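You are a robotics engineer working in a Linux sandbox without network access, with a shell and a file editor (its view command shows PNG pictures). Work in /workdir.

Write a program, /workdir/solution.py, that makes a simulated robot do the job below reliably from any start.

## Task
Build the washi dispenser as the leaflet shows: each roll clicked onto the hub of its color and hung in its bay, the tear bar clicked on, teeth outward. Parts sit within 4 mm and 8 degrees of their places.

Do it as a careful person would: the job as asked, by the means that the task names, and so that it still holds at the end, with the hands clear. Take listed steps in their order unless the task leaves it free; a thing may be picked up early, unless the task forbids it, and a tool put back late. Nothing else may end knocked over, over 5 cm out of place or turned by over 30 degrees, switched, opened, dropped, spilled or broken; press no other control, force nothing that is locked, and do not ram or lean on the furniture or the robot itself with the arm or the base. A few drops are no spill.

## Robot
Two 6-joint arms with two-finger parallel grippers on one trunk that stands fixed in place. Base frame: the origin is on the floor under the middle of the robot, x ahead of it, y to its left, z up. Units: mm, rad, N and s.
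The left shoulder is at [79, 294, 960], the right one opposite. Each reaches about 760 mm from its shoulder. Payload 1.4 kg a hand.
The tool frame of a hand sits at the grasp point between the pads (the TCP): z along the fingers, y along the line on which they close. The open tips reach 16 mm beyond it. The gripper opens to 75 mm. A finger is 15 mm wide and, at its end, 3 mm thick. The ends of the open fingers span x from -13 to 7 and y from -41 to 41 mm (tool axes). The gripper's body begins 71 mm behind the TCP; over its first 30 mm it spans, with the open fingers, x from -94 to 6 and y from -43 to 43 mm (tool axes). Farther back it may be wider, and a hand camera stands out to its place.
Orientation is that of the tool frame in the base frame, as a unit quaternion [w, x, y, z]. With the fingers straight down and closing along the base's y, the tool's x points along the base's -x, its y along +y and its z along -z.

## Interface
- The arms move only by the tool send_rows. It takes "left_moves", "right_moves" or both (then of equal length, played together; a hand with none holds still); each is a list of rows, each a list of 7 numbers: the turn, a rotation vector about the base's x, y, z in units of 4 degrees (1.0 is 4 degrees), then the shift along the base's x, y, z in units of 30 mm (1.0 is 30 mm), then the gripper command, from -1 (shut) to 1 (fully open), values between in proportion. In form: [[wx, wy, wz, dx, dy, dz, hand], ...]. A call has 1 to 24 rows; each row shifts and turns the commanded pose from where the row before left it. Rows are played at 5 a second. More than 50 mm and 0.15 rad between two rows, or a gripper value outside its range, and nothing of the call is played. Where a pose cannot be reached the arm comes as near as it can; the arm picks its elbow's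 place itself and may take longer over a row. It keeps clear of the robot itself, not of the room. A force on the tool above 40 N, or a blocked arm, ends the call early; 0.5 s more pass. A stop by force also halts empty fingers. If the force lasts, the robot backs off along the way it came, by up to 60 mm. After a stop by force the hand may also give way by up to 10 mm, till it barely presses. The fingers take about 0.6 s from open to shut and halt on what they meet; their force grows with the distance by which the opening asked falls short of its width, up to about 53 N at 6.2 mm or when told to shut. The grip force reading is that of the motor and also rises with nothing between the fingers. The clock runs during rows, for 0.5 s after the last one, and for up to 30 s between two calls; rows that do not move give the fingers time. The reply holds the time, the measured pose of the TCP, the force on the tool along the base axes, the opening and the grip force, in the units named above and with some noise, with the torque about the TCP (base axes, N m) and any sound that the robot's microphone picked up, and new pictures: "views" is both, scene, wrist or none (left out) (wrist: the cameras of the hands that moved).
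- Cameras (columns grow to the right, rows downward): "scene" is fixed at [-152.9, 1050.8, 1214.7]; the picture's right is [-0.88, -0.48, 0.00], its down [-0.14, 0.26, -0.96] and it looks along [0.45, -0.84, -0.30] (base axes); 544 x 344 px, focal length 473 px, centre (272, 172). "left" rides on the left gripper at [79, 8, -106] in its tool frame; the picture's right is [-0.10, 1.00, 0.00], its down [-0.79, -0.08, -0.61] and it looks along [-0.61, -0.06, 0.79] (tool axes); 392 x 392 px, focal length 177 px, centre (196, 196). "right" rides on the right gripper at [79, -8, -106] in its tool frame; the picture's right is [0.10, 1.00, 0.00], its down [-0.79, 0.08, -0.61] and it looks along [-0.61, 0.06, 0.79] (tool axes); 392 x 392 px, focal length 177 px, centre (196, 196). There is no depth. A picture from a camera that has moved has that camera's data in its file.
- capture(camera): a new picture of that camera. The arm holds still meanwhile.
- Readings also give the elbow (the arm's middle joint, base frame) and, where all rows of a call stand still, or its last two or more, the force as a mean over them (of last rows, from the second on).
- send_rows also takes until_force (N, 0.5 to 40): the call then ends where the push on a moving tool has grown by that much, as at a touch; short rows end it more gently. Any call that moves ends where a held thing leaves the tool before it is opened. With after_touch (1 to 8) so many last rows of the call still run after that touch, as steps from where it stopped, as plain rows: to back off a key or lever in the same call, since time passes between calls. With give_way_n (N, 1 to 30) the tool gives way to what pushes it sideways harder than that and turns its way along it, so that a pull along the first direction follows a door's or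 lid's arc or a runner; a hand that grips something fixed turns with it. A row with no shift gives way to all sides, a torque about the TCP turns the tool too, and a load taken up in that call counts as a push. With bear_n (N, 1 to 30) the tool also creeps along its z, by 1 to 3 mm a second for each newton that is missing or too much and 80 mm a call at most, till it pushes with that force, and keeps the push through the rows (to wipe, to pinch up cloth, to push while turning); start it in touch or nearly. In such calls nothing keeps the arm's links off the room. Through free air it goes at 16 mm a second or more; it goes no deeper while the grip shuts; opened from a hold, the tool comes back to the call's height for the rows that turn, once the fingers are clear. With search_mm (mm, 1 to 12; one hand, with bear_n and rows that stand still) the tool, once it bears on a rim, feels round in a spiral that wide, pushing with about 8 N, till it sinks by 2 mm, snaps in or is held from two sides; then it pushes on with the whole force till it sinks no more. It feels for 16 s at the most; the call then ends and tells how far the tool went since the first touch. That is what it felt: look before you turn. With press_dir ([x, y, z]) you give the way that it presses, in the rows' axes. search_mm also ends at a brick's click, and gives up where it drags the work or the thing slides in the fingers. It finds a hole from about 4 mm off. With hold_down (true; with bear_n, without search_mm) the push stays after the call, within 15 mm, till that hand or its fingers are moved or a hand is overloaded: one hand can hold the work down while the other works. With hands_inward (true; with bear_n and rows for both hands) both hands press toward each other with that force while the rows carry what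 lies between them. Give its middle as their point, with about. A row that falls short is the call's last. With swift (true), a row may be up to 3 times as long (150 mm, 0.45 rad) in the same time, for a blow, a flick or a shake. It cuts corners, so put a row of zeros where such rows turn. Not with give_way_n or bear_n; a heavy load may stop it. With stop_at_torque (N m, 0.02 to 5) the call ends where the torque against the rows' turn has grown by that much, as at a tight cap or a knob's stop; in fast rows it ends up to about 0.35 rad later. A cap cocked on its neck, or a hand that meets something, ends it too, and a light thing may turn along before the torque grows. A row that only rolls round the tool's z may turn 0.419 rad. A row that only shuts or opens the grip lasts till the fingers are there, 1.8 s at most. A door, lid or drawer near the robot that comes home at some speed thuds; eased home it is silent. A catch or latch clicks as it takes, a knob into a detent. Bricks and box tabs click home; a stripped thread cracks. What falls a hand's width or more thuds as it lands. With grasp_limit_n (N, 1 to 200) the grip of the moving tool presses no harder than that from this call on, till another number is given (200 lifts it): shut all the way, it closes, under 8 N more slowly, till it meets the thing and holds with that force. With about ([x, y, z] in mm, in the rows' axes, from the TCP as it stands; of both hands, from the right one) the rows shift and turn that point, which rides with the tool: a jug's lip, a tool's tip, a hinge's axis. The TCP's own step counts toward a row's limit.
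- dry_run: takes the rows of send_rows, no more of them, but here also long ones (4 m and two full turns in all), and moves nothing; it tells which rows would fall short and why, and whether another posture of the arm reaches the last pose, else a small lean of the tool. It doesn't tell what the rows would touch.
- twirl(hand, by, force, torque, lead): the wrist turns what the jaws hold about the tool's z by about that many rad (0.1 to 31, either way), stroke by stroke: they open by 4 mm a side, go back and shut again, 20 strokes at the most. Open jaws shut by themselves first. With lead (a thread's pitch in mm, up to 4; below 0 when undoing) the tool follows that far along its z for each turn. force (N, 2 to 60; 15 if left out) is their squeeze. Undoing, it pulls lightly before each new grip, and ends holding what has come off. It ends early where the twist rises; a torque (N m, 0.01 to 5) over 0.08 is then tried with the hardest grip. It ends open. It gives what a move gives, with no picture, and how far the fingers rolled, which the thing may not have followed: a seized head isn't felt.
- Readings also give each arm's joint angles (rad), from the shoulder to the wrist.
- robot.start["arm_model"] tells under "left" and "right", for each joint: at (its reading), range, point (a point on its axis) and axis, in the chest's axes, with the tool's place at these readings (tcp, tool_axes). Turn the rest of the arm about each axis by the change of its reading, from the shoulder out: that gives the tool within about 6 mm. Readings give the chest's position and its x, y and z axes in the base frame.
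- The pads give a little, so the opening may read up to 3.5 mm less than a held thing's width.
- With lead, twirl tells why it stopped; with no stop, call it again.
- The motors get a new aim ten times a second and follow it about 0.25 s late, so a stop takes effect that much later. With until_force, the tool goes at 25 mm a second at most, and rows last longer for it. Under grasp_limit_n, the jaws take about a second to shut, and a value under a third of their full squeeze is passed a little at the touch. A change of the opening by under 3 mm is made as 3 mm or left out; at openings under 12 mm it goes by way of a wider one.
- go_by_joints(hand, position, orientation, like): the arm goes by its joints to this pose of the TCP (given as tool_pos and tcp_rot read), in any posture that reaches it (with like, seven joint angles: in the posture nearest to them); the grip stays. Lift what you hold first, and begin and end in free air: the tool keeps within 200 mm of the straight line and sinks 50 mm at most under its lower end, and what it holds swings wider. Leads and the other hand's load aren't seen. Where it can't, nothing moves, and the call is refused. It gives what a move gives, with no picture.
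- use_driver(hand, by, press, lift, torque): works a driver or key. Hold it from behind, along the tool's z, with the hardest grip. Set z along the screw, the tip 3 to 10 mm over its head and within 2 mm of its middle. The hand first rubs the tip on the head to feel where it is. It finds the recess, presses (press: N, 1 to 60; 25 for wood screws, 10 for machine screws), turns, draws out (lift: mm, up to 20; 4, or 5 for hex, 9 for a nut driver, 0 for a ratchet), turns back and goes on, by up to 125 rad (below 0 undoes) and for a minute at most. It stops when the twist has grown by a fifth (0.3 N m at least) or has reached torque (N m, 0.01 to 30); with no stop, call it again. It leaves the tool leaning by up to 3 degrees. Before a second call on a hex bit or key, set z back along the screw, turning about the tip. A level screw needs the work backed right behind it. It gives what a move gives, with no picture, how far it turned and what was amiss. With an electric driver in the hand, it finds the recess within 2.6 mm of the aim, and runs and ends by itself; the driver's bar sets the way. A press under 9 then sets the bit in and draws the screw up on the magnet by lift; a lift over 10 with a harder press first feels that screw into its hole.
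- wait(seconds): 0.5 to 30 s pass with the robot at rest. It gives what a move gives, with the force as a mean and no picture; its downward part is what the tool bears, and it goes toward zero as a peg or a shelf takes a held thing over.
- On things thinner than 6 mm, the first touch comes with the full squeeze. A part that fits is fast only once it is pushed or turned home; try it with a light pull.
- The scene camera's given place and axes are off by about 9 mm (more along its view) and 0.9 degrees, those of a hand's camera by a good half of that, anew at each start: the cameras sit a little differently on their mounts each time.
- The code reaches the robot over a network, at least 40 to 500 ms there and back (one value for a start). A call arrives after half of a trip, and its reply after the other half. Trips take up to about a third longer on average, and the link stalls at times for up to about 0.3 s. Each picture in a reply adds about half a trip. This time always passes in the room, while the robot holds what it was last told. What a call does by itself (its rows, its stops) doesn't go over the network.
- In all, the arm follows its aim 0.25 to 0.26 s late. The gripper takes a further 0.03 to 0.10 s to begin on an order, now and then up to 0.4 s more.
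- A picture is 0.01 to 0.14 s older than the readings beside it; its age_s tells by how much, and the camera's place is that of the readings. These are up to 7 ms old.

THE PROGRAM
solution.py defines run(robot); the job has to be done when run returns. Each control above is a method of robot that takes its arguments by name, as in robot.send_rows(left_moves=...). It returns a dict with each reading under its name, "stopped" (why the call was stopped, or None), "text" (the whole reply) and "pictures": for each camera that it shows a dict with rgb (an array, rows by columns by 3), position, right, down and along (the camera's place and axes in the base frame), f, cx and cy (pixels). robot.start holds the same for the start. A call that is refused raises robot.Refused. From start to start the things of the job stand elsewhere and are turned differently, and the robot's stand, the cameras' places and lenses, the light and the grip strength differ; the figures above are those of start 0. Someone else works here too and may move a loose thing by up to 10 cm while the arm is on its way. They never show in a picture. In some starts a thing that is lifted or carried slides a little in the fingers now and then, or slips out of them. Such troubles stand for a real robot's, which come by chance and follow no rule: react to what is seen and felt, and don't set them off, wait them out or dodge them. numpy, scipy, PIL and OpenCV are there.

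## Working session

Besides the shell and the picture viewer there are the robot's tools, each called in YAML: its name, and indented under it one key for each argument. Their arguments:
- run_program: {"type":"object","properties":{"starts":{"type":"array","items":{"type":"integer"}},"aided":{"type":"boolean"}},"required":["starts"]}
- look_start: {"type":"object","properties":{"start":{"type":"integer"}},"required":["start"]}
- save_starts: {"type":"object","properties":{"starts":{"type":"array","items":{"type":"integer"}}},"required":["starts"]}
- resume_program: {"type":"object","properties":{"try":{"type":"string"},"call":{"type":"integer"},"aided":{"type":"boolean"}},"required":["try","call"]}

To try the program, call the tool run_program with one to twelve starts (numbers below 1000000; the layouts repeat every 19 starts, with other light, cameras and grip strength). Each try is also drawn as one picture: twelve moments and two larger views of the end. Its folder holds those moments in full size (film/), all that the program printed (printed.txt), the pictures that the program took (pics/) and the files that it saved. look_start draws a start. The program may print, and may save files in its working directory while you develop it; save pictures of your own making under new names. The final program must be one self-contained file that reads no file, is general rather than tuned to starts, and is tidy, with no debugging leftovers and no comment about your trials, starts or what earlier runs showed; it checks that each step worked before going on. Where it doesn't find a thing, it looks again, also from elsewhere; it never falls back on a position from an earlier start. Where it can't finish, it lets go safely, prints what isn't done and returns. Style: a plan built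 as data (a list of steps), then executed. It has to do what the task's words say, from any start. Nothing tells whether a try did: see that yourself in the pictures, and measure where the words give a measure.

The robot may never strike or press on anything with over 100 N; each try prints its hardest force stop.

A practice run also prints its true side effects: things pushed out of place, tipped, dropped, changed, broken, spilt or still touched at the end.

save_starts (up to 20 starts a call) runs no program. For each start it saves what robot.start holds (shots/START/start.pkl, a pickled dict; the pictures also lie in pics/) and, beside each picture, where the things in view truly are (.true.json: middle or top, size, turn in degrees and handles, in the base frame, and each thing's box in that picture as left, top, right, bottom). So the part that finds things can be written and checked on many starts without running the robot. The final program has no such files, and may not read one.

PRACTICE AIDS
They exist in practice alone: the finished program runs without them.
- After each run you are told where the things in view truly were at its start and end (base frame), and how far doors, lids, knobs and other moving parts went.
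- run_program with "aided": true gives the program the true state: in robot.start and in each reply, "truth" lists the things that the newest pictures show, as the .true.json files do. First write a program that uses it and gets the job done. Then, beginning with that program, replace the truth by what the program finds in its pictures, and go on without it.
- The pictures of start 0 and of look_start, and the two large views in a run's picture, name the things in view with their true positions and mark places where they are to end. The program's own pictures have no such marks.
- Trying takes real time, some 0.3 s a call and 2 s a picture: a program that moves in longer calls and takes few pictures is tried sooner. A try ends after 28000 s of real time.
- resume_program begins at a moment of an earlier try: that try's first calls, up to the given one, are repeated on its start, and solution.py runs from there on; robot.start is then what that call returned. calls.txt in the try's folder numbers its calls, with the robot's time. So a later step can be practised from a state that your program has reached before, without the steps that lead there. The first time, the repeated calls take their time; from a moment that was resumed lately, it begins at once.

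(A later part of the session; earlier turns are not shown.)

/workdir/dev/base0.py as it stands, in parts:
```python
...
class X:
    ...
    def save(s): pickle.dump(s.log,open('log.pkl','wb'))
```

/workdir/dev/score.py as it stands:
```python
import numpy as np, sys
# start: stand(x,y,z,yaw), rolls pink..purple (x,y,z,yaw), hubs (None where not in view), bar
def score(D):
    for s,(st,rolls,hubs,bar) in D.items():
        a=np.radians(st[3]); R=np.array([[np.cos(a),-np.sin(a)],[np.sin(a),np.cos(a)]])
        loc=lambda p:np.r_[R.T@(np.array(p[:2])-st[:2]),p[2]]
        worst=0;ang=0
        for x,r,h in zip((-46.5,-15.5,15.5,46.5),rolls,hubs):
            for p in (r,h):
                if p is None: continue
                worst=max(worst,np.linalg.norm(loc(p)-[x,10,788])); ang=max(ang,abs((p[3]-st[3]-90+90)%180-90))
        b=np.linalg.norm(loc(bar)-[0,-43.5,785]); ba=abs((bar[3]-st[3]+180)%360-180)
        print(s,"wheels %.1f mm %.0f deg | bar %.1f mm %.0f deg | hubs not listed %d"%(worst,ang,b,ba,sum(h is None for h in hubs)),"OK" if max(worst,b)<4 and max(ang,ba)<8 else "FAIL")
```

View /tmp/ends24.png

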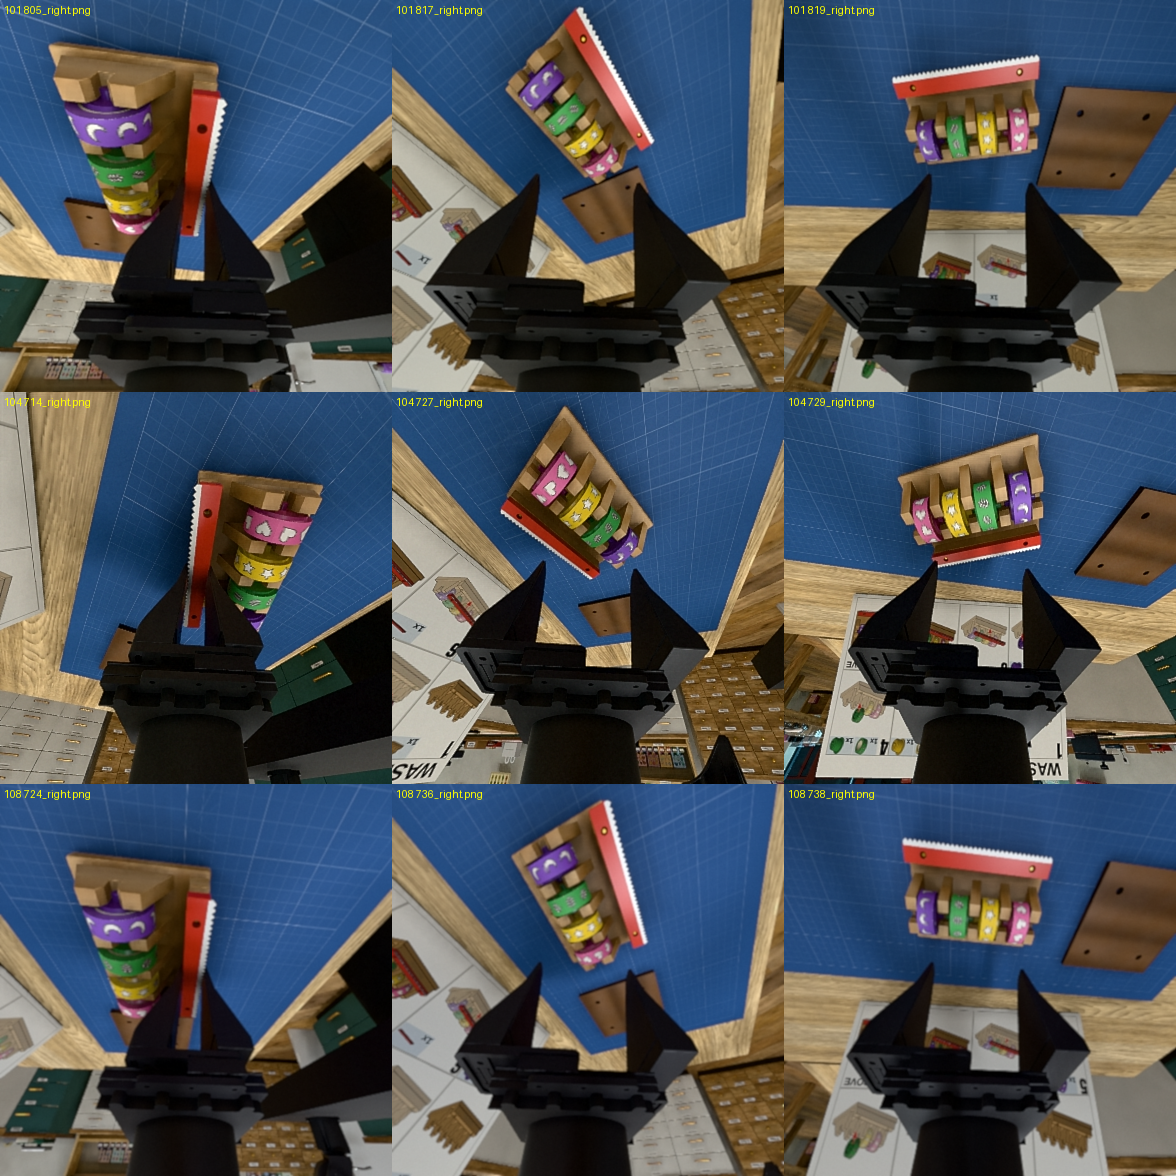

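run_program:
  starts: [110,111,112,113,114,115,116,117,118]
  aided: false

```text
start 110: the program ran to its end; ended at 1119 s after 790 calls; force stops 0; side effects: none; picture: runs/025_start110/film.png
truly, at the start (base frame, mm): dispenser stand middle [503.0, -121.0, 774.0], turned -88.0 degrees; pink hub middle [392.0, 37.0, 762.0], turned -25.0 degrees; yellow hub middle [499.0, 181.0, 763.0], turned -120.0 degrees; green hub middle [378.0, -69.0, 762.0], turned -65.0 degrees; purple hub middle [394.0, 122.0, 762.0], turned -169.0 degrees; pink washi roll middle [337.0, -134.0, 755.0], turned 11.0 degrees; yellow washi roll middle [537.0, -425.0, 755.0], turned -41.0 degrees; green washi roll middle [356.0, -284.0, 755.0], turned -41.0 degrees; purple washi roll middle [510.0, -275.0, 755.0], turned 120.0 degrees; tear bar middle [584.0, -305.0, 752.0], turned -84.0 degrees; blue work mat middle [460.0, -100.0, 744.0], turned -90.0 degrees
truly, at the end (base frame, mm): dispenser stand middle [503.0, -121.0, 774.0], turned -88.0 degrees; pink hub middle [512.0, -75.0, 788.0], turned 2.0 degrees; yellow hub middle [513.0, -105.0, 788.0], turned -179.0 degrees; green hub middle [514.0, -136.0, 788.0], turned -178.0 degrees; purple hub middle [515.0, -168.0, 788.0], turned 2.0 degrees; pink washi roll middle [512.0, -75.0, 788.0], turned 2.0 degrees; yellow washi roll middle [513.0, -105.0, 788.0], turned 1.0 degrees; green washi roll middle [514.0, -136.0, 788.0], turned -178.0 degrees; purple washi roll middle [515.0, -168.0, 788.0], turned 2.0 degrees; tear bar middle [460.0, -123.0, 785.0], turned -88.0 degrees; mounting board middle [450.0, -780.0, 901.0], turned -90.0 degrees; blue work mat middle [460.0, -100.0, 744.0], turned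 -90.0 degrees; hub holder middle [501.0, 106.0, 752.0], turned -90.0 degrees
truly, parts that move: cats drawer slides from 0 (shut) to 302 (open) mm: 0 at the start, 0 to 0 on the way, 0 at the end
The dispenser is built.

start 111: the program ran to its end; ended at 1193 s after 641 calls; force stops 0; side effects: none; picture: runs/025_start111/film.png
truly, at the start (base frame, mm): dispenser stand middle [461.0, -106.0, 774.0], turned 1.0 degrees; pink hub middle [363.0, 155.0, 762.0], turned 14.0 degrees; yellow hub middle [503.0, 275.0, 762.0], turned -83.0 degrees; green hub middle [434.0, 26.0, 762.0], turned 12.0 degrees; purple hub middle [328.0, -105.0, 762.0], turned -157.0 degrees; pink washi roll middle [321.0, -175.0, 755.0], turned -3.0 degrees; yellow washi roll middle [315.0, -5.0, 755.0], turned -49.0 degrees; green washi roll middle [384.0, -266.0, 755.0], turned 160.0 degrees; purple washi roll middle [325.0, -379.0, 755.0], turned 155.0 degrees; tear bar middle [543.0, -259.0, 752.0], turned -108.0 degrees; blue work mat middle [420.0, -45.0, 744.0], turned -90.0 degrees; hub holder middle [460.0, 160.0, 752.0], turned -90.0 degrees
truly, at the end (base frame, mm): dispenser stand middle [461.0, -106.0, 774.0], turned 1.0 degrees; pink hub middle [415.0, -96.0, 788.0], turned -89.0 degrees; yellow hub middle [445.0, -96.0, 788.0], turned -89.0 degrees; green hub middle [476.0, -96.0, 788.0], turned 91.0 degrees; purple hub middle [508.0, -95.0, 788.0], turned -89.0 degrees; pink washi roll middle [415.0, -96.0, 788.0], turned 91.0 degrees; yellow washi roll middle [445.0, -96.0, 788.0], turned -89.0 degrees; green washi roll middle [477.0, -96.0, 788.0], turned -89.0 degrees; purple washi roll middle [508.0, -95.0, 788.0], turned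 -89.0 degrees; tear bar middle [462.0, -150.0, 785.0], turned 1.0 degrees; mounting board middle [400.0, -730.0, 901.0], turned -90.0 degrees; hub holder middle [460.0, 160.0, 752.0], turned -90.0 degrees; glue tin middle [600.0, -730.0, 909.0], turned 180.0 degrees; cats drawer middle [424.0, -813.0, 770.0], slid to 0.0 (shut 0.0, open 302.0)
truly, parts that move: cats drawer slides from 0 (shut) to 302 (open) mm: 0 at the start, 0 to 0 on the way, 0 at the end
The dispenser is built.

start 112: the program ran to its end; ended at 1004 s after 646 calls; force stops 0; side effects: none; picture: runs/025_start112/film.png
truly, at the start (base frame, mm): dispenser stand middle [347.0, -25.0, 774.0], turned 121.0 degrees; pink hub middle [511.0, -35.0, 762.0], turned 120.0 degrees; yellow hub middle [380.0, 263.0, 763.0], turned -130.0 degrees; green hub middle [460.0, 330.0, 762.0], turned 178.0 degrees; purple hub middle [318.0, 132.0, 762.0], turned -33.0 degrees; pink washi roll middle [382.0, -256.0, 755.0], turned -172.0 degrees; yellow washi roll middle [489.0, 73.0, 755.0], turned 41.0 degrees; green washi roll middle [292.0, -275.0, 755.0], turned 55.0 degrees; purple washi roll middle [461.0, -185.0, 755.0], turned -103.0 degrees; tear bar middle [543.0, -200.0, 752.0], turned -84.0 degrees; blue work mat middle [420.0, 5.0, 744.0], turned -90.0 degrees; hub holder middle [460.0, 210.0, 752.0], turned -90.0 degrees; washi dispenser leaflet middle [699.0, -33.0, 873.0], turned -91.0 degrees
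truly, at the end (base frame, mm): dispenser stand middle [347.0, -25.0, 774.0], turned 121.0 degrees; pink hub middle [363.0, -70.0, 788.0], turned 32.0 degrees; yellow hub middle [347.0, -43.0, 788.0], turned -149.0 degrees; green hub middle [331.0, -17.0, 788.0], turned 32.0 degrees; purple hub middle [314.0, 9.0, 788.0], turned -149.0 degrees; pink washi roll middle [363.0, -70.0, 788.0], turned 32.0 degrees; yellow washi roll middle [347.0, -43.0, 788.0], turned -149.0 degrees; green washi roll middle [331.0, -17.0, 788.0], turned 32.0 degrees; purple washi roll middle [314.0, 9.0, 788.0], turned 31.0 degrees; tear bar middle [384.0, -2.0, 785.0], turned 121.0 degrees; mounting board middle [400.0, -680.0, 901.0], turned -90.0 degrees; hub holder middle [461.0, 210.0, 752.0], turned -90.0 degrees; cats drawer middle [424.0, -763.0, 770.0], slid to 0.0 (shut 0.0, open 302.0)
truly, parts that move: cats drawer slides from 0 (shut) to 302 (open) mm: 0 at the start, 0 to 0 on the way, 0 at the end
The dispenser is built.

start 113: the program ran to its end; ended at 1010 s after 707 calls; force stops 0; side effects: none; picture: runs/025_start113/film.png
truly, at the start (base frame, mm): dispenser stand middle [461.0, 59.0, 774.0], turned 12.0 degrees; pink hub middle [490.0, 172.0, 766.0], turned -91.0 degrees; yellow hub middle [341.0, 194.0, 762.0], turned 29.0 degrees; green hub middle [505.0, 318.0, 762.0], turned -124.0 degrees; purple hub middle [412.0, 290.0, 763.0], turned -77.0 degrees; pink washi roll middle [463.0, -184.0, 755.0], turned 16.0 degrees; yellow washi roll middle [278.0, 64.0, 755.0], turned 174.0 degrees; green washi roll middle [402.0, -322.0, 755.0], turned -175.0 degrees; purple washi roll middle [419.0, -65.0, 755.0], turned -147.0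 degrees; tear bar middle [556.0, -162.0, 752.0], turned 84.0 degrees; hub holder middle [451.0, 213.0, 752.0], turned -91.0 degrees; mounting board middle [400.0, -680.0, 901.0], turned -90.0 degrees; blue work mat middle [408.0, 8.0, 744.0], turned -91.0 degrees; glue tin middle [600.0, -680.0, 909.0], turned 180.0 degrees; cats drawer middle [424.0, -763.0, 770.0], slid to 0.0 (shut 0.0, open 302.0)
truly, at the end (base frame, mm): dispenser stand middle [430.0, 44.0, 774.0], turned -19.0 degrees; pink hub middle [390.0, 68.0, 788.0], turned -109.0 degrees; purple hub middle [477.0, 38.0, 788.0], turned -108.0 degrees; pink washi roll middle [390.0, 68.0, 788.0], turned 71.0 degrees; yellow washi roll middle [420.0, 58.0, 788.0], turned -108.0 degrees; green washi roll middle [449.0, 48.0, 788.0], turned -109.0 degrees; purple washi roll middle [478.0, 38.0, 788.0], turned -108.0 degrees; tear bar middle [416.0, 2.0, 785.0], turned -19.0 degrees; mounting board middle [400.0, -680.0, 901.0], turned -90.0 degrees; hub holder middle [451.0, 213.0, 752.0], turned -91.0 degrees; glue tin middle [600.0, -680.0, 909.0], turned 180.0 degrees; cats drawer middle [424.0, -763.0, 770.0], slid to 0.0 (shut 0.0, open 302.0)
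truly, parts that move: cats drawer slides from 0 (shut) to 302 (open) mm: 0 at the start, 0 to 0 on the way, 0 at the end
The dispenser is built.

start 114: the program ran to its end; ended at 1224 s after 725 calls; force stops 0; side effects: none; picture: runs/025_start114/film.png
truly, at the start (base frame, mm): dispenser stand middle [550.0, 53.0, 774.0], turned 91.0 degrees; pink hub middle [378.0, 125.0, 762.0], turned -67.0 degrees; yellow hub middle [455.0, 381.0, 762.0], turned 1.0 degrees; green hub middle [444.0, 125.0, 762.0], turned -92.0 degrees; purple hub middle [376.0, -2.0, 762.0], turned -79.0 degrees; pink washi roll middle [530.0, -245.0, 755.0], turned 21.0 degrees; yellow washi roll middle [433.0, -251.0, 755.0], turned -164.0 degrees; green washi roll middle [347.0, -120.0, 755.0], turned 67.0 degrees; purple washi roll middle [509.0, -69.0, 755.0], turned 105.0 degrees; tear bar middle [593.0, -150.0, 752.0], turned -84.0 degrees; mounting board middle [450.0, -630.0, 901.0], turned -90.0 degrees; blue work mat middle [470.0, 55.0, 744.0], turned -90.0 degrees; hub holder middle [510.0, 260.0, 752.0], turned -90.0 degrees; cats drawer middle [474.0, -713.0, 770.0], slid to 0.0 (shut 0.0, open 302.0)
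truly, at the end (base frame, mm): dispenser stand middle [474.0, -162.0, 774.0], turned -16.0 degrees; pink hub middle [432.0, -139.0, 788.0], turned 74.0 degrees; yellow hub middle [461.0, -147.0, 788.0], turned 74.0 degrees; green hub middle [492.0, -157.0, 788.0], turned -106.0 degrees; purple hub middle [522.0, -165.0, 788.0], turned 74.0 degrees; pink washi roll middle [432.0, -139.0, 788.0], turned 74.0 degrees; yellow washi roll middle [461.0, -148.0, 788.0], turned -106.0 degrees; green washi roll middle [492.0, -157.0, 788.0], turned 74.0 degrees; purple washi roll middle [522.0, -165.0, 788.0], turned 74.0 degrees; tear bar middle [461.0, -204.0, 785.0], turned -16.0 degrees; mounting board middle [450.0, -630.0, 901.0], turned -90.0 degrees; hub holder middle [511.0, 260.0, 752.0], turned -90.0 degrees; cats drawer middle [474.0, -713.0, 770.0], slid to 0.0 (shut 0.0, open 302.0)
truly, parts that move: cats drawer slides from 0 (shut) to 302 (open) mm: 0 at the start, 0 to 0 on the way, 0 at the end
The dispenser is built.

start 115: the program ran to its end; ended at 1245 s after 788 calls; force stops 0; side effects: none; picture: runs/025_start115/film.png
truly, at the start (base frame, mm): dispenser stand middle [536.0, -79.0, 774.0], turned 63.0 degrees; pink hub middle [556.0, 227.0, 764.0], turned -78.0 degrees; yellow hub middle [421.0, 125.0, 762.0], turned -8.0 degrees; green hub middle [574.0, 58.0, 762.0], turned 109.0 degrees; purple hub middle [476.0, 229.0, 763.0], turned -83.0 degrees; pink washi roll middle [390.0, -353.0, 755.0], turned 54.0 degrees; yellow washi roll middle [406.0, -143.0, 755.0], turned 144.0 degrees; green washi roll middle [502.0, -358.0, 755.0], turned -51.0 degrees; purple washi roll middle [489.0, -257.0, 755.0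], turned -165.0 degrees; tear bar middle [656.0, -50.0, 752.0], turned -84.0 degrees; hub holder middle [542.0, 152.0, 752.0], turned -88.0 degrees; blue work mat middle [509.0, -54.0, 744.0], turned -88.0 degrees
truly, at the end (base frame, mm): dispenser stand middle [398.0, 8.0, 774.0], turned 93.0 degrees; pink hub middle [390.0, -39.0, 788.0], turned 2.0 degrees; green hub middle [388.0, 23.0, 788.0], turned 3.0 degrees; purple hub middle [386.0, 53.0, 788.0], turned -177.0 degrees; pink washi roll middle [390.0, -39.0, 788.0], turned 2.0 degrees; yellow washi roll middle [389.0, -8.0, 788.0], turned -178.0 degrees; green washi roll middle [388.0, 23.0, 788.0], turned 3.0 degrees; purple washi roll middle [386.0, 54.0, 788.0], turned -177.0 degrees; tear bar middle [442.0, 10.0, 785.0], turned 93.0 degrees; hub holder middle [542.0, 152.0, 752.0], turned -88.0 degrees; mounting board middle [500.0, -780.0, 901.0], turned -90.0 degrees
The dispenser is built.

start 116: the program ran to its end; ended at 1118 s after 731 calls; force stops 0; side effects: none; picture: runs/025_start116/film.png
truly, at the start (base frame, mm): dispenser stand middle [588.0, 2.0, 774.0], turned 56.0 degrees; pink hub middle [579.0, 290.0, 762.0], turned -50.0 degrees; yellow hub middle [455.0, 128.0, 762.0], turned -65.0 degrees; green hub middle [467.0, 264.0, 762.0], turned -81.0 degrees; purple hub middle [514.0, 137.0, 766.0], turned -91.0 degrees; pink washi roll middle [445.0, -107.0, 755.0], turned -72.0 degrees; yellow washi roll middle [507.0, -138.0, 755.0], turned 87.0 degrees; green washi roll middle [405.0, -242.0, 755.0], turned 40.0 degrees; purple washi roll middle [400.0, -12.0, 755.0], turned 168.0 degrees; tear bar middle [662.0, -195.0, 752.0], turned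 -95.0 degrees; mounting board middle [500.0, -680.0, 901.0], turned -90.0 degrees; hub holder middle [555.0, 176.0, 752.0], turned -91.0 degrees; blue work mat middle [512.0, -28.0, 744.0], turned -91.0 degrees
truly, at the end (base frame, mm): dispenser stand middle [497.0, -12.0, 774.0], turned 116.0 degrees; pink hub middle [508.0, -58.0, 788.0], turned -155.0 degrees; yellow hub middle [494.0, -31.0, 788.0], turned -154.0 degrees; green hub middle [481.0, -2.0, 788.0], turned -153.0 degrees; purple hub middle [467.0, 25.0, 788.0], turned 26.0 degrees; pink washi roll middle [508.0, -58.0, 788.0], turned -155.0 degrees; yellow washi roll middle [494.0, -31.0, 788.0], turned -154.0 degrees; green washi roll middle [481.0, -2.0, 788.0], turned 27.0 degrees; purple washi roll middle [467.0, 25.0, 788.0], turned -154.0 degrees; tear bar middle [536.0, 7.0, 785.0], turned 116.0 degrees; mounting board middle [500.0, -680.0, 901.0], turned -90.0 degrees; hub holder middle [555.0, 176.0, 752.0], turned -91.0 degrees
truly, parts that move: cats drawer slides from 0 (shut) to 302 (open) mm: 0 at the start, 0 to 0 on the way, 0 at the end; pink mailer left front ear turns from 90 (shut) to 0 (open) degrees: -0 at the start, -0 to -0 on the way, -0 at the end
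The dispenser is built.

start 117: the program ran to its end; ended at 1081 s after 709 calls; force stops 0; side effects: none; picture: runs/025_start117/film.png
truly, at the start (base frame, mm): dispenser stand middle [441.0, -48.0, 774.0], turned -90.0 degrees; pink hub middle [355.0, 159.0, 762.0], turned -83.0 degrees; yellow hub middle [325.0, -80.0, 762.0], turned -123.0 degrees; green hub middle [409.0, 62.0, 762.0], turned 5.0 degrees; purple hub middle [397.0, 237.0, 763.0], turned 31.0 degrees; pink washi roll middle [420.0, -372.0, 755.0], turned 111.0 degrees; yellow washi roll middle [307.0, -201.0, 755.0], turned -47.0 degrees; green washi roll middle [318.0, -268.0, 755.0], turned 0.0 degrees; purple washi roll middle [492.0, -223.0, 755.0], turned -11.0 degrees; tear bar middle [558.0, -58.0, 752.0], turned 84.0 degrees; blue work mat middle [411.0, -48.0, 744.0], turned -90.0 degrees; hub holder middle [453.0, 157.0, 752.0], turned -90.0 degrees; washi dispenser leaflet middle [712.0, -180.0, 873.0], turned -93.0 degrees
truly, at the end (base frame, mm): dispenser stand middle [441.0, -48.0, 774.0], turned -90.0 degrees; pink hub middle [452.0, -1.0, 788.0], turned 180.0 degrees; yellow hub middle [452.0, -32.0, 788.0], turned -1.0 degrees; green hub middle [451.0, -64.0, 788.0], turned 180.0 degrees; purple hub middle [451.0, -95.0, 788.0], turned 179.0 degrees; pink washi roll middle [452.0, -1.0, 788.0], turned 180.0 degrees; yellow washi roll middle [452.0, -32.0, 788.0], turned 179.0 degrees; green washi roll middle [451.0, -64.0, 788.0], turned 0.0 degrees; purple washi roll middle [451.0, -95.0, 788.0], turned 179.0 degrees; tear bar middle [398.0, -47.0, 785.0], turned -90.0 degrees; hub holder middle [454.0, 158.0, 752.0], turned -90.0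 degrees; mounting board middle [400.0, -780.0, 901.0], turned -90.0 degrees; blue work mat middle [412.0, -47.0, 744.0], turned -90.0 degrees
The dispenser is built.

start 118: the program ran to its end; ended at 1227 s after 654 calls; force stops 0; side effects: none; picture: runs/025_start118/film.png
truly, at the start (base frame, mm): dispenser stand middle [448.0, -65.0, 774.0], turned 90.0 degrees; pink hub middle [473.0, 267.0, 762.0], turned -158.0 degrees; yellow hub middle [291.0, -84.0, 762.0], turned -94.0 degrees; green hub middle [374.0, 46.0, 762.0], turned 28.0 degrees; purple hub middle [306.0, 109.0, 762.0], turned -117.0 degrees; pink washi roll middle [424.0, -379.0, 755.0], turned -34.0 degrees; yellow washi roll middle [351.0, -128.0, 755.0], turned -171.0 degrees; green washi roll middle [281.0, -374.0, 755.0], turned 168.0 degrees; purple washi roll middle [362.0, -226.0, 755.0], turned 0.0 degrees; tear bar middle [549.0, -174.0, 752.0], turned 96.0 degrees; hub holder middle [444.0, 152.0, 752.0], turned -89.0 degrees; blue work mat middle [407.0, -54.0, 744.0], turned -89.0 degrees; washi dispenser leaflet middle [716.0, -142.0, 873.0], turned -90.0 degrees
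truly, at the end (base frame, mm): dispenser stand middle [449.0, -64.0, 774.0], turned 90.0 degrees; pink hub middle [438.0, -111.0, 788.0], turned 0.0 degrees; yellow hub middle [439.0, -79.0, 788.0], turned 0.0 degrees; green hub middle [439.0, -49.0, 788.0], turned 180.0 degrees; purple hub middle [439.0, -17.0, 788.0], turned 0.0 degrees; pink washi roll middle [438.0, -111.0, 788.0], turned 180.0 degrees; yellow washi roll middle [439.0, -79.0, 788.0], turned 180.0 degrees; green washi roll middle [439.0, -49.0, 788.0], turned 180.0 degrees; purple washi roll middle [439.0, -17.0, 788.0], turned 180.0 degrees; tear bar middle [493.0, -64.0, 785.0], turned 90.0 degrees; mounting board middle [400.0, -730.0, 901.0], turned -90.0 degrees; hub holder middle [444.0, 152.0, 752.0], turned -89.0 degrees; blue work mat middle [407.0, -54.0, 744.0], turned -89.0 degrees; glue tin middle [600.0, -730.0, 909.0], turned 180.0 degrees; cats drawer middle [424.0, -813.0, 770.0], slid to 0.0 (shut 0.0, open 302.0)
truly, parts that move: cats drawer slides from 0 (shut) to 302 (open) mm: 0 at the start, 0 to 0 on the way, 0 at the end
Trouble: the purple hub is not where it was
The dispenser is built.
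```

```bash
cd /workdir && cmp solution.py runs/025_start118/solution.py && cmp solution.py runs/024_start100/solution.py && echo "solution.py is the tested file" && cat > /tmp/s25.py <<'EOF'
exec(open('/workdir/dev/score.py').read())
Z=788
def L(*a): return [None if p is None else (p[0],p[1],Z,p[2]) for p in a]
D={
110:((503,-121,774,-88),L((512,-75,2),(513,-105,1),(514,-136,-178),(515,-168,2)),L((512,-75,2),(513,-105,-179),(514,-136,-178),(515,-168,2)),(460,-123,785,-88)),
111:((461,-106,774,1),L((415,-96,91),(445,-96,-89),(477,-96,-89),(508,-95,-89)),L((415,-96,-89),(445,-96,-89),(476,-96,91),(508,-95,-89)),(462,-150,785,1)),
112:((347,-25,774,121),L((363,-70,32),(347,-43,-149),(331,-17,32),(314,9,31)),L((363,-70,32),(347,-43,-149),(331,-17,32),(314,9,-149)),(384,-2,785,121)),
113:((430,44,774,-19),L((390,68,71),(420,58,-108),(449,48,-109),(478,38,-108)),L((390,68,-109),None,None,(477,38,-108)),(416,2,785,-19)),
114:((474,-162,774,-16),L((432,-139,74),(461,-148,-106),(492,-157,74),(522,-165,74)),L((432,-139,74),(461,-147,74),(492,-157,-106),(522,-165,74)),(461,-204,785,-16)),
115:((398,8,774,93),L((390,-39,2),(389,-8,-178),(388,23,3),(386,54,-177)),L((390,-39,2),None,(388,23,3),(386,53,-177)),(442,10,785,93)),
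116:((497,-12,774,116),L((508,-58,-155),(494,-31,-154),(481,-2,27),(467,25,-154)),L((508,-58,-155),(494,-31,-154),(481,-2,-153),(467,25,26)),(536,7,785,116)),
117:((441,-48,774,-90),L((452,-1,180),(452,-32,179),(451,-64,0),(451,-95,179)),L((452,-1,180),(452,-32,-1),(451,-64,180),(451,-95,179)),(398,-47,785,-90)),
118:((449,-64,774,90),L((438,-111,180),(439,-79,180),(439,-49,180),(439,-17,180)),L((438,-111,0),(439,-79,0),(439,-49,180),(439,-17,0)),(493,-64,785,90)),
}
score(D)
EOF
python3 /tmp/s25.py
python3 - <<'EOF'
from PIL import Image, ImageDraw
import glob,re
W=300
ids=[(24,s) for s in range(100,110)]+[(25,s) for s in range(110,119)]
M=Image.new('RGB',(W*5,W*4))
for k,(r,s) in enumerate(ids):
    f=sorted(glob.glob(f'runs/{r:03d}_start{s}/pics/*.png'),key=lambda p:int(p.split('/')[-1].split('_')[0]))[-1]
    im=Image.open(f).convert('RGB').crop((50,0,350,300)); ImageDraw.Draw(im).text((4,4),f"{s}",fill=(255,255,0)); M.paste(im,(k%5*W,k//5*W))
M.save('/tmp/ends.png')
for r,s,n,out in ((24,100,30,'/tmp/p100.png'),(25,118,42,'/tmp/p118.png')):
    f=sorted(glob.glob(f'runs/{r:03d}_start{s}/pics/*.png'),key=lambda p:int(p.split('/')[-1].split('_')[0]))
    f=f[-(n+12):-12]; w=250
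    M=Image.new('RGB',(w*6,w*((len(f)+5)//6)))
    for k,p in enumerate(f):
        im=Image.open(p).convert('RGB').crop((30,0,362,332)).resize((w,w)); ImageDraw.Draw(im).text((4,4),p.split('/')[-1],fill=(255,255,0)); M.paste(im,(k%6*w,k//6*w))
    M.save(out)
EOF
```

```text
solution.py is the tested file
110 wheels 1.0 mm 1 deg | bar 0.7 mm 0 deg | hubs not listed 0 OK
111 wheels 1.1 mm 0 deg | bar 0.6 mm 0 deg | hubs not listed 0 OK
112 wheels 0.9 mm 1 deg | bar 0.7 mm 0 deg | hubs not listed 0 OK
113 wheels 1.5 mm 1 deg | bar 0.9 mm 0 deg | hubs not listed 2 OK
114 wheels 1.4 mm 0 deg | bar 1.0 mm 0 deg | hubs not listed 0 OK
115 wheels 1.0 mm 1 deg | bar 0.6 mm 0 deg | hubs not listed 1 OK
116 wheels 1.1 mm 1 deg | bar 0.1 mm 0 deg | hubs not listed 0 OK
117 wheels 1.1 mm 1 deg | bar 1.1 mm 0 deg | hubs not listed 0 OK
118 wheels 1.1 mm 0 deg | bar 0.5 mm 0 deg | hubs not listed 0 OK
```

View /tmp/ends.png

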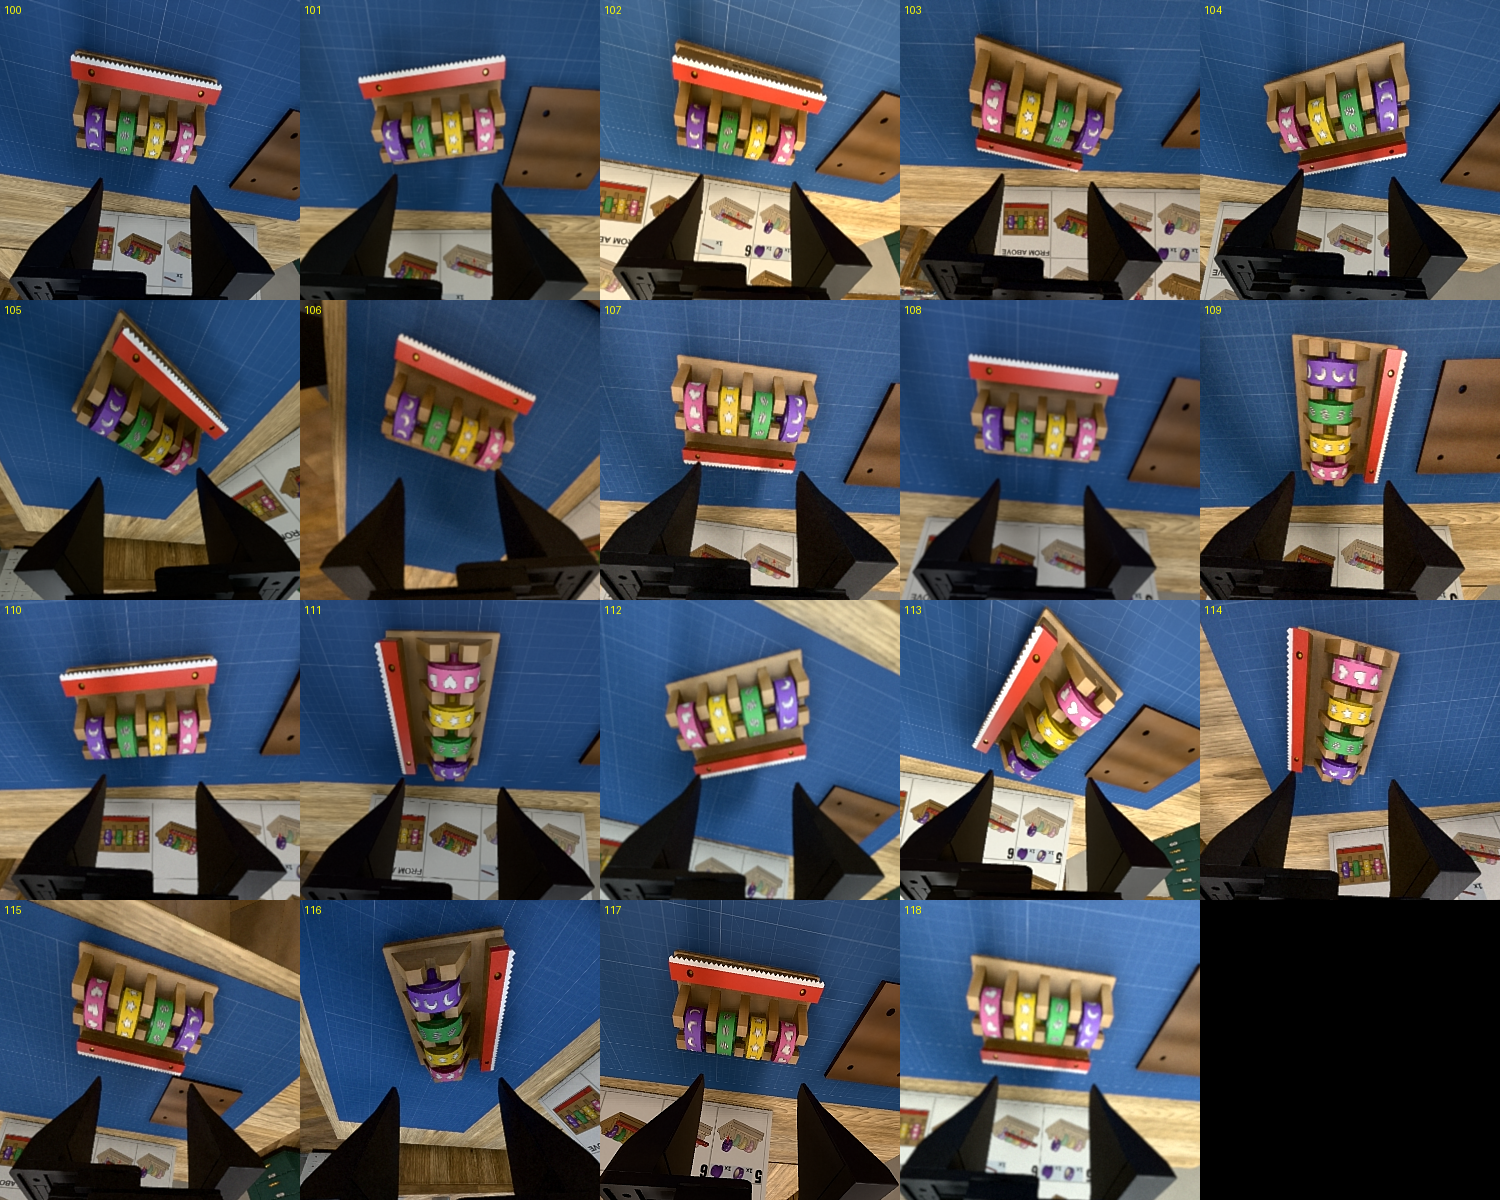

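View /tmp/p100.png

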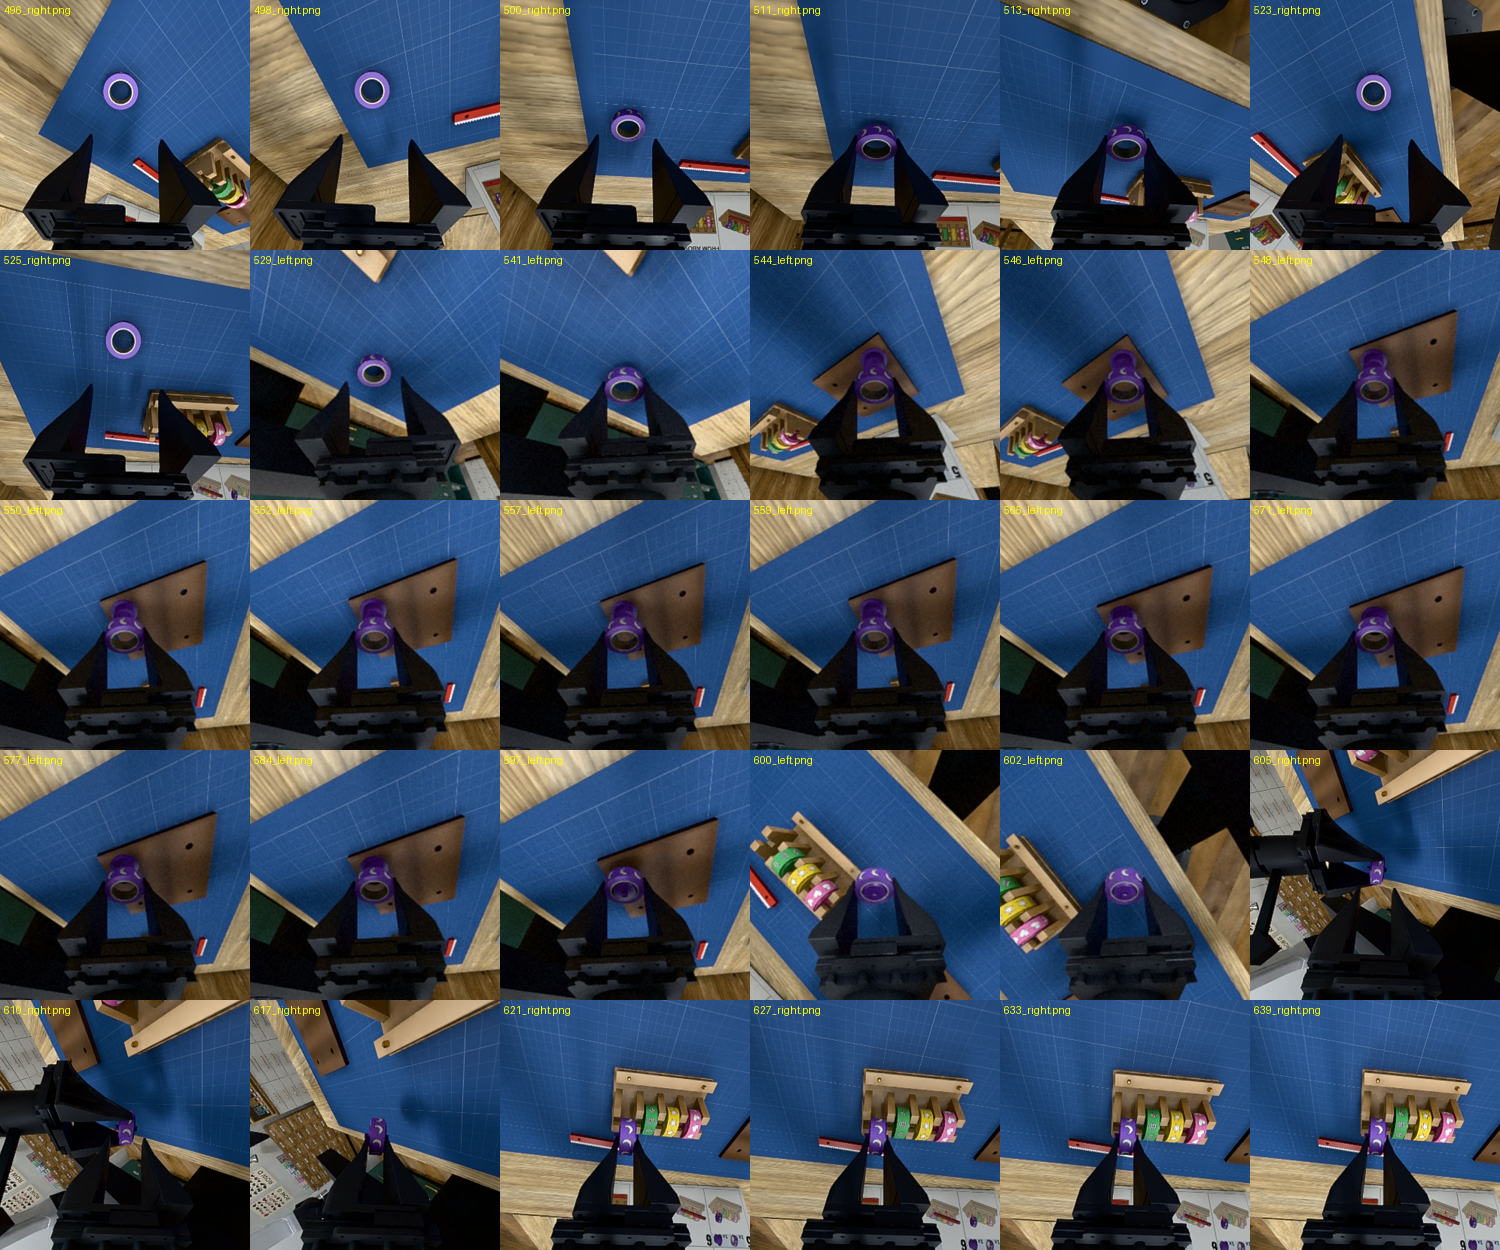

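View /tmp/p118.png

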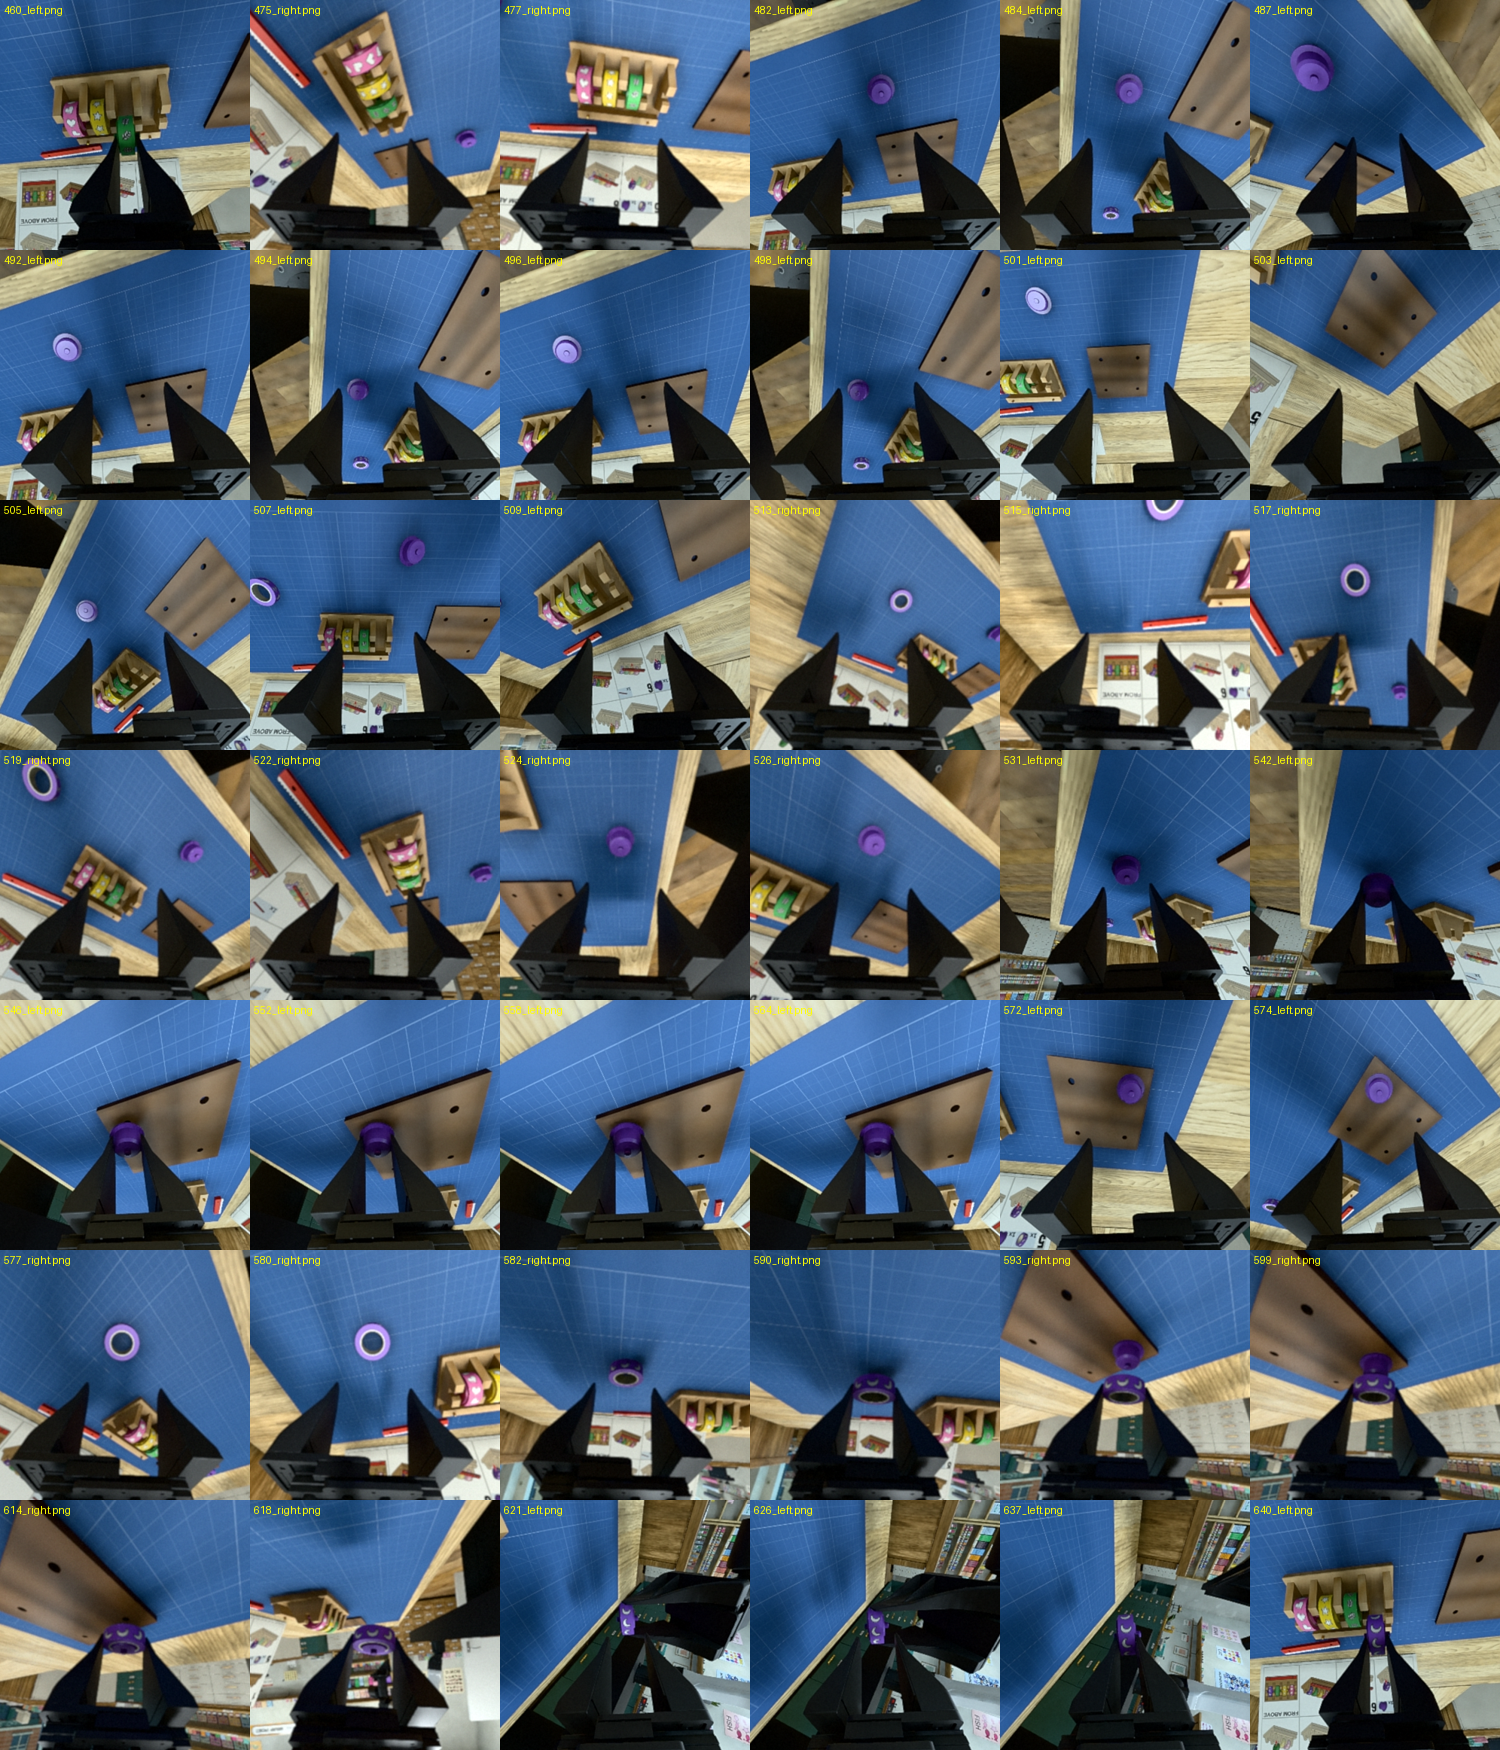

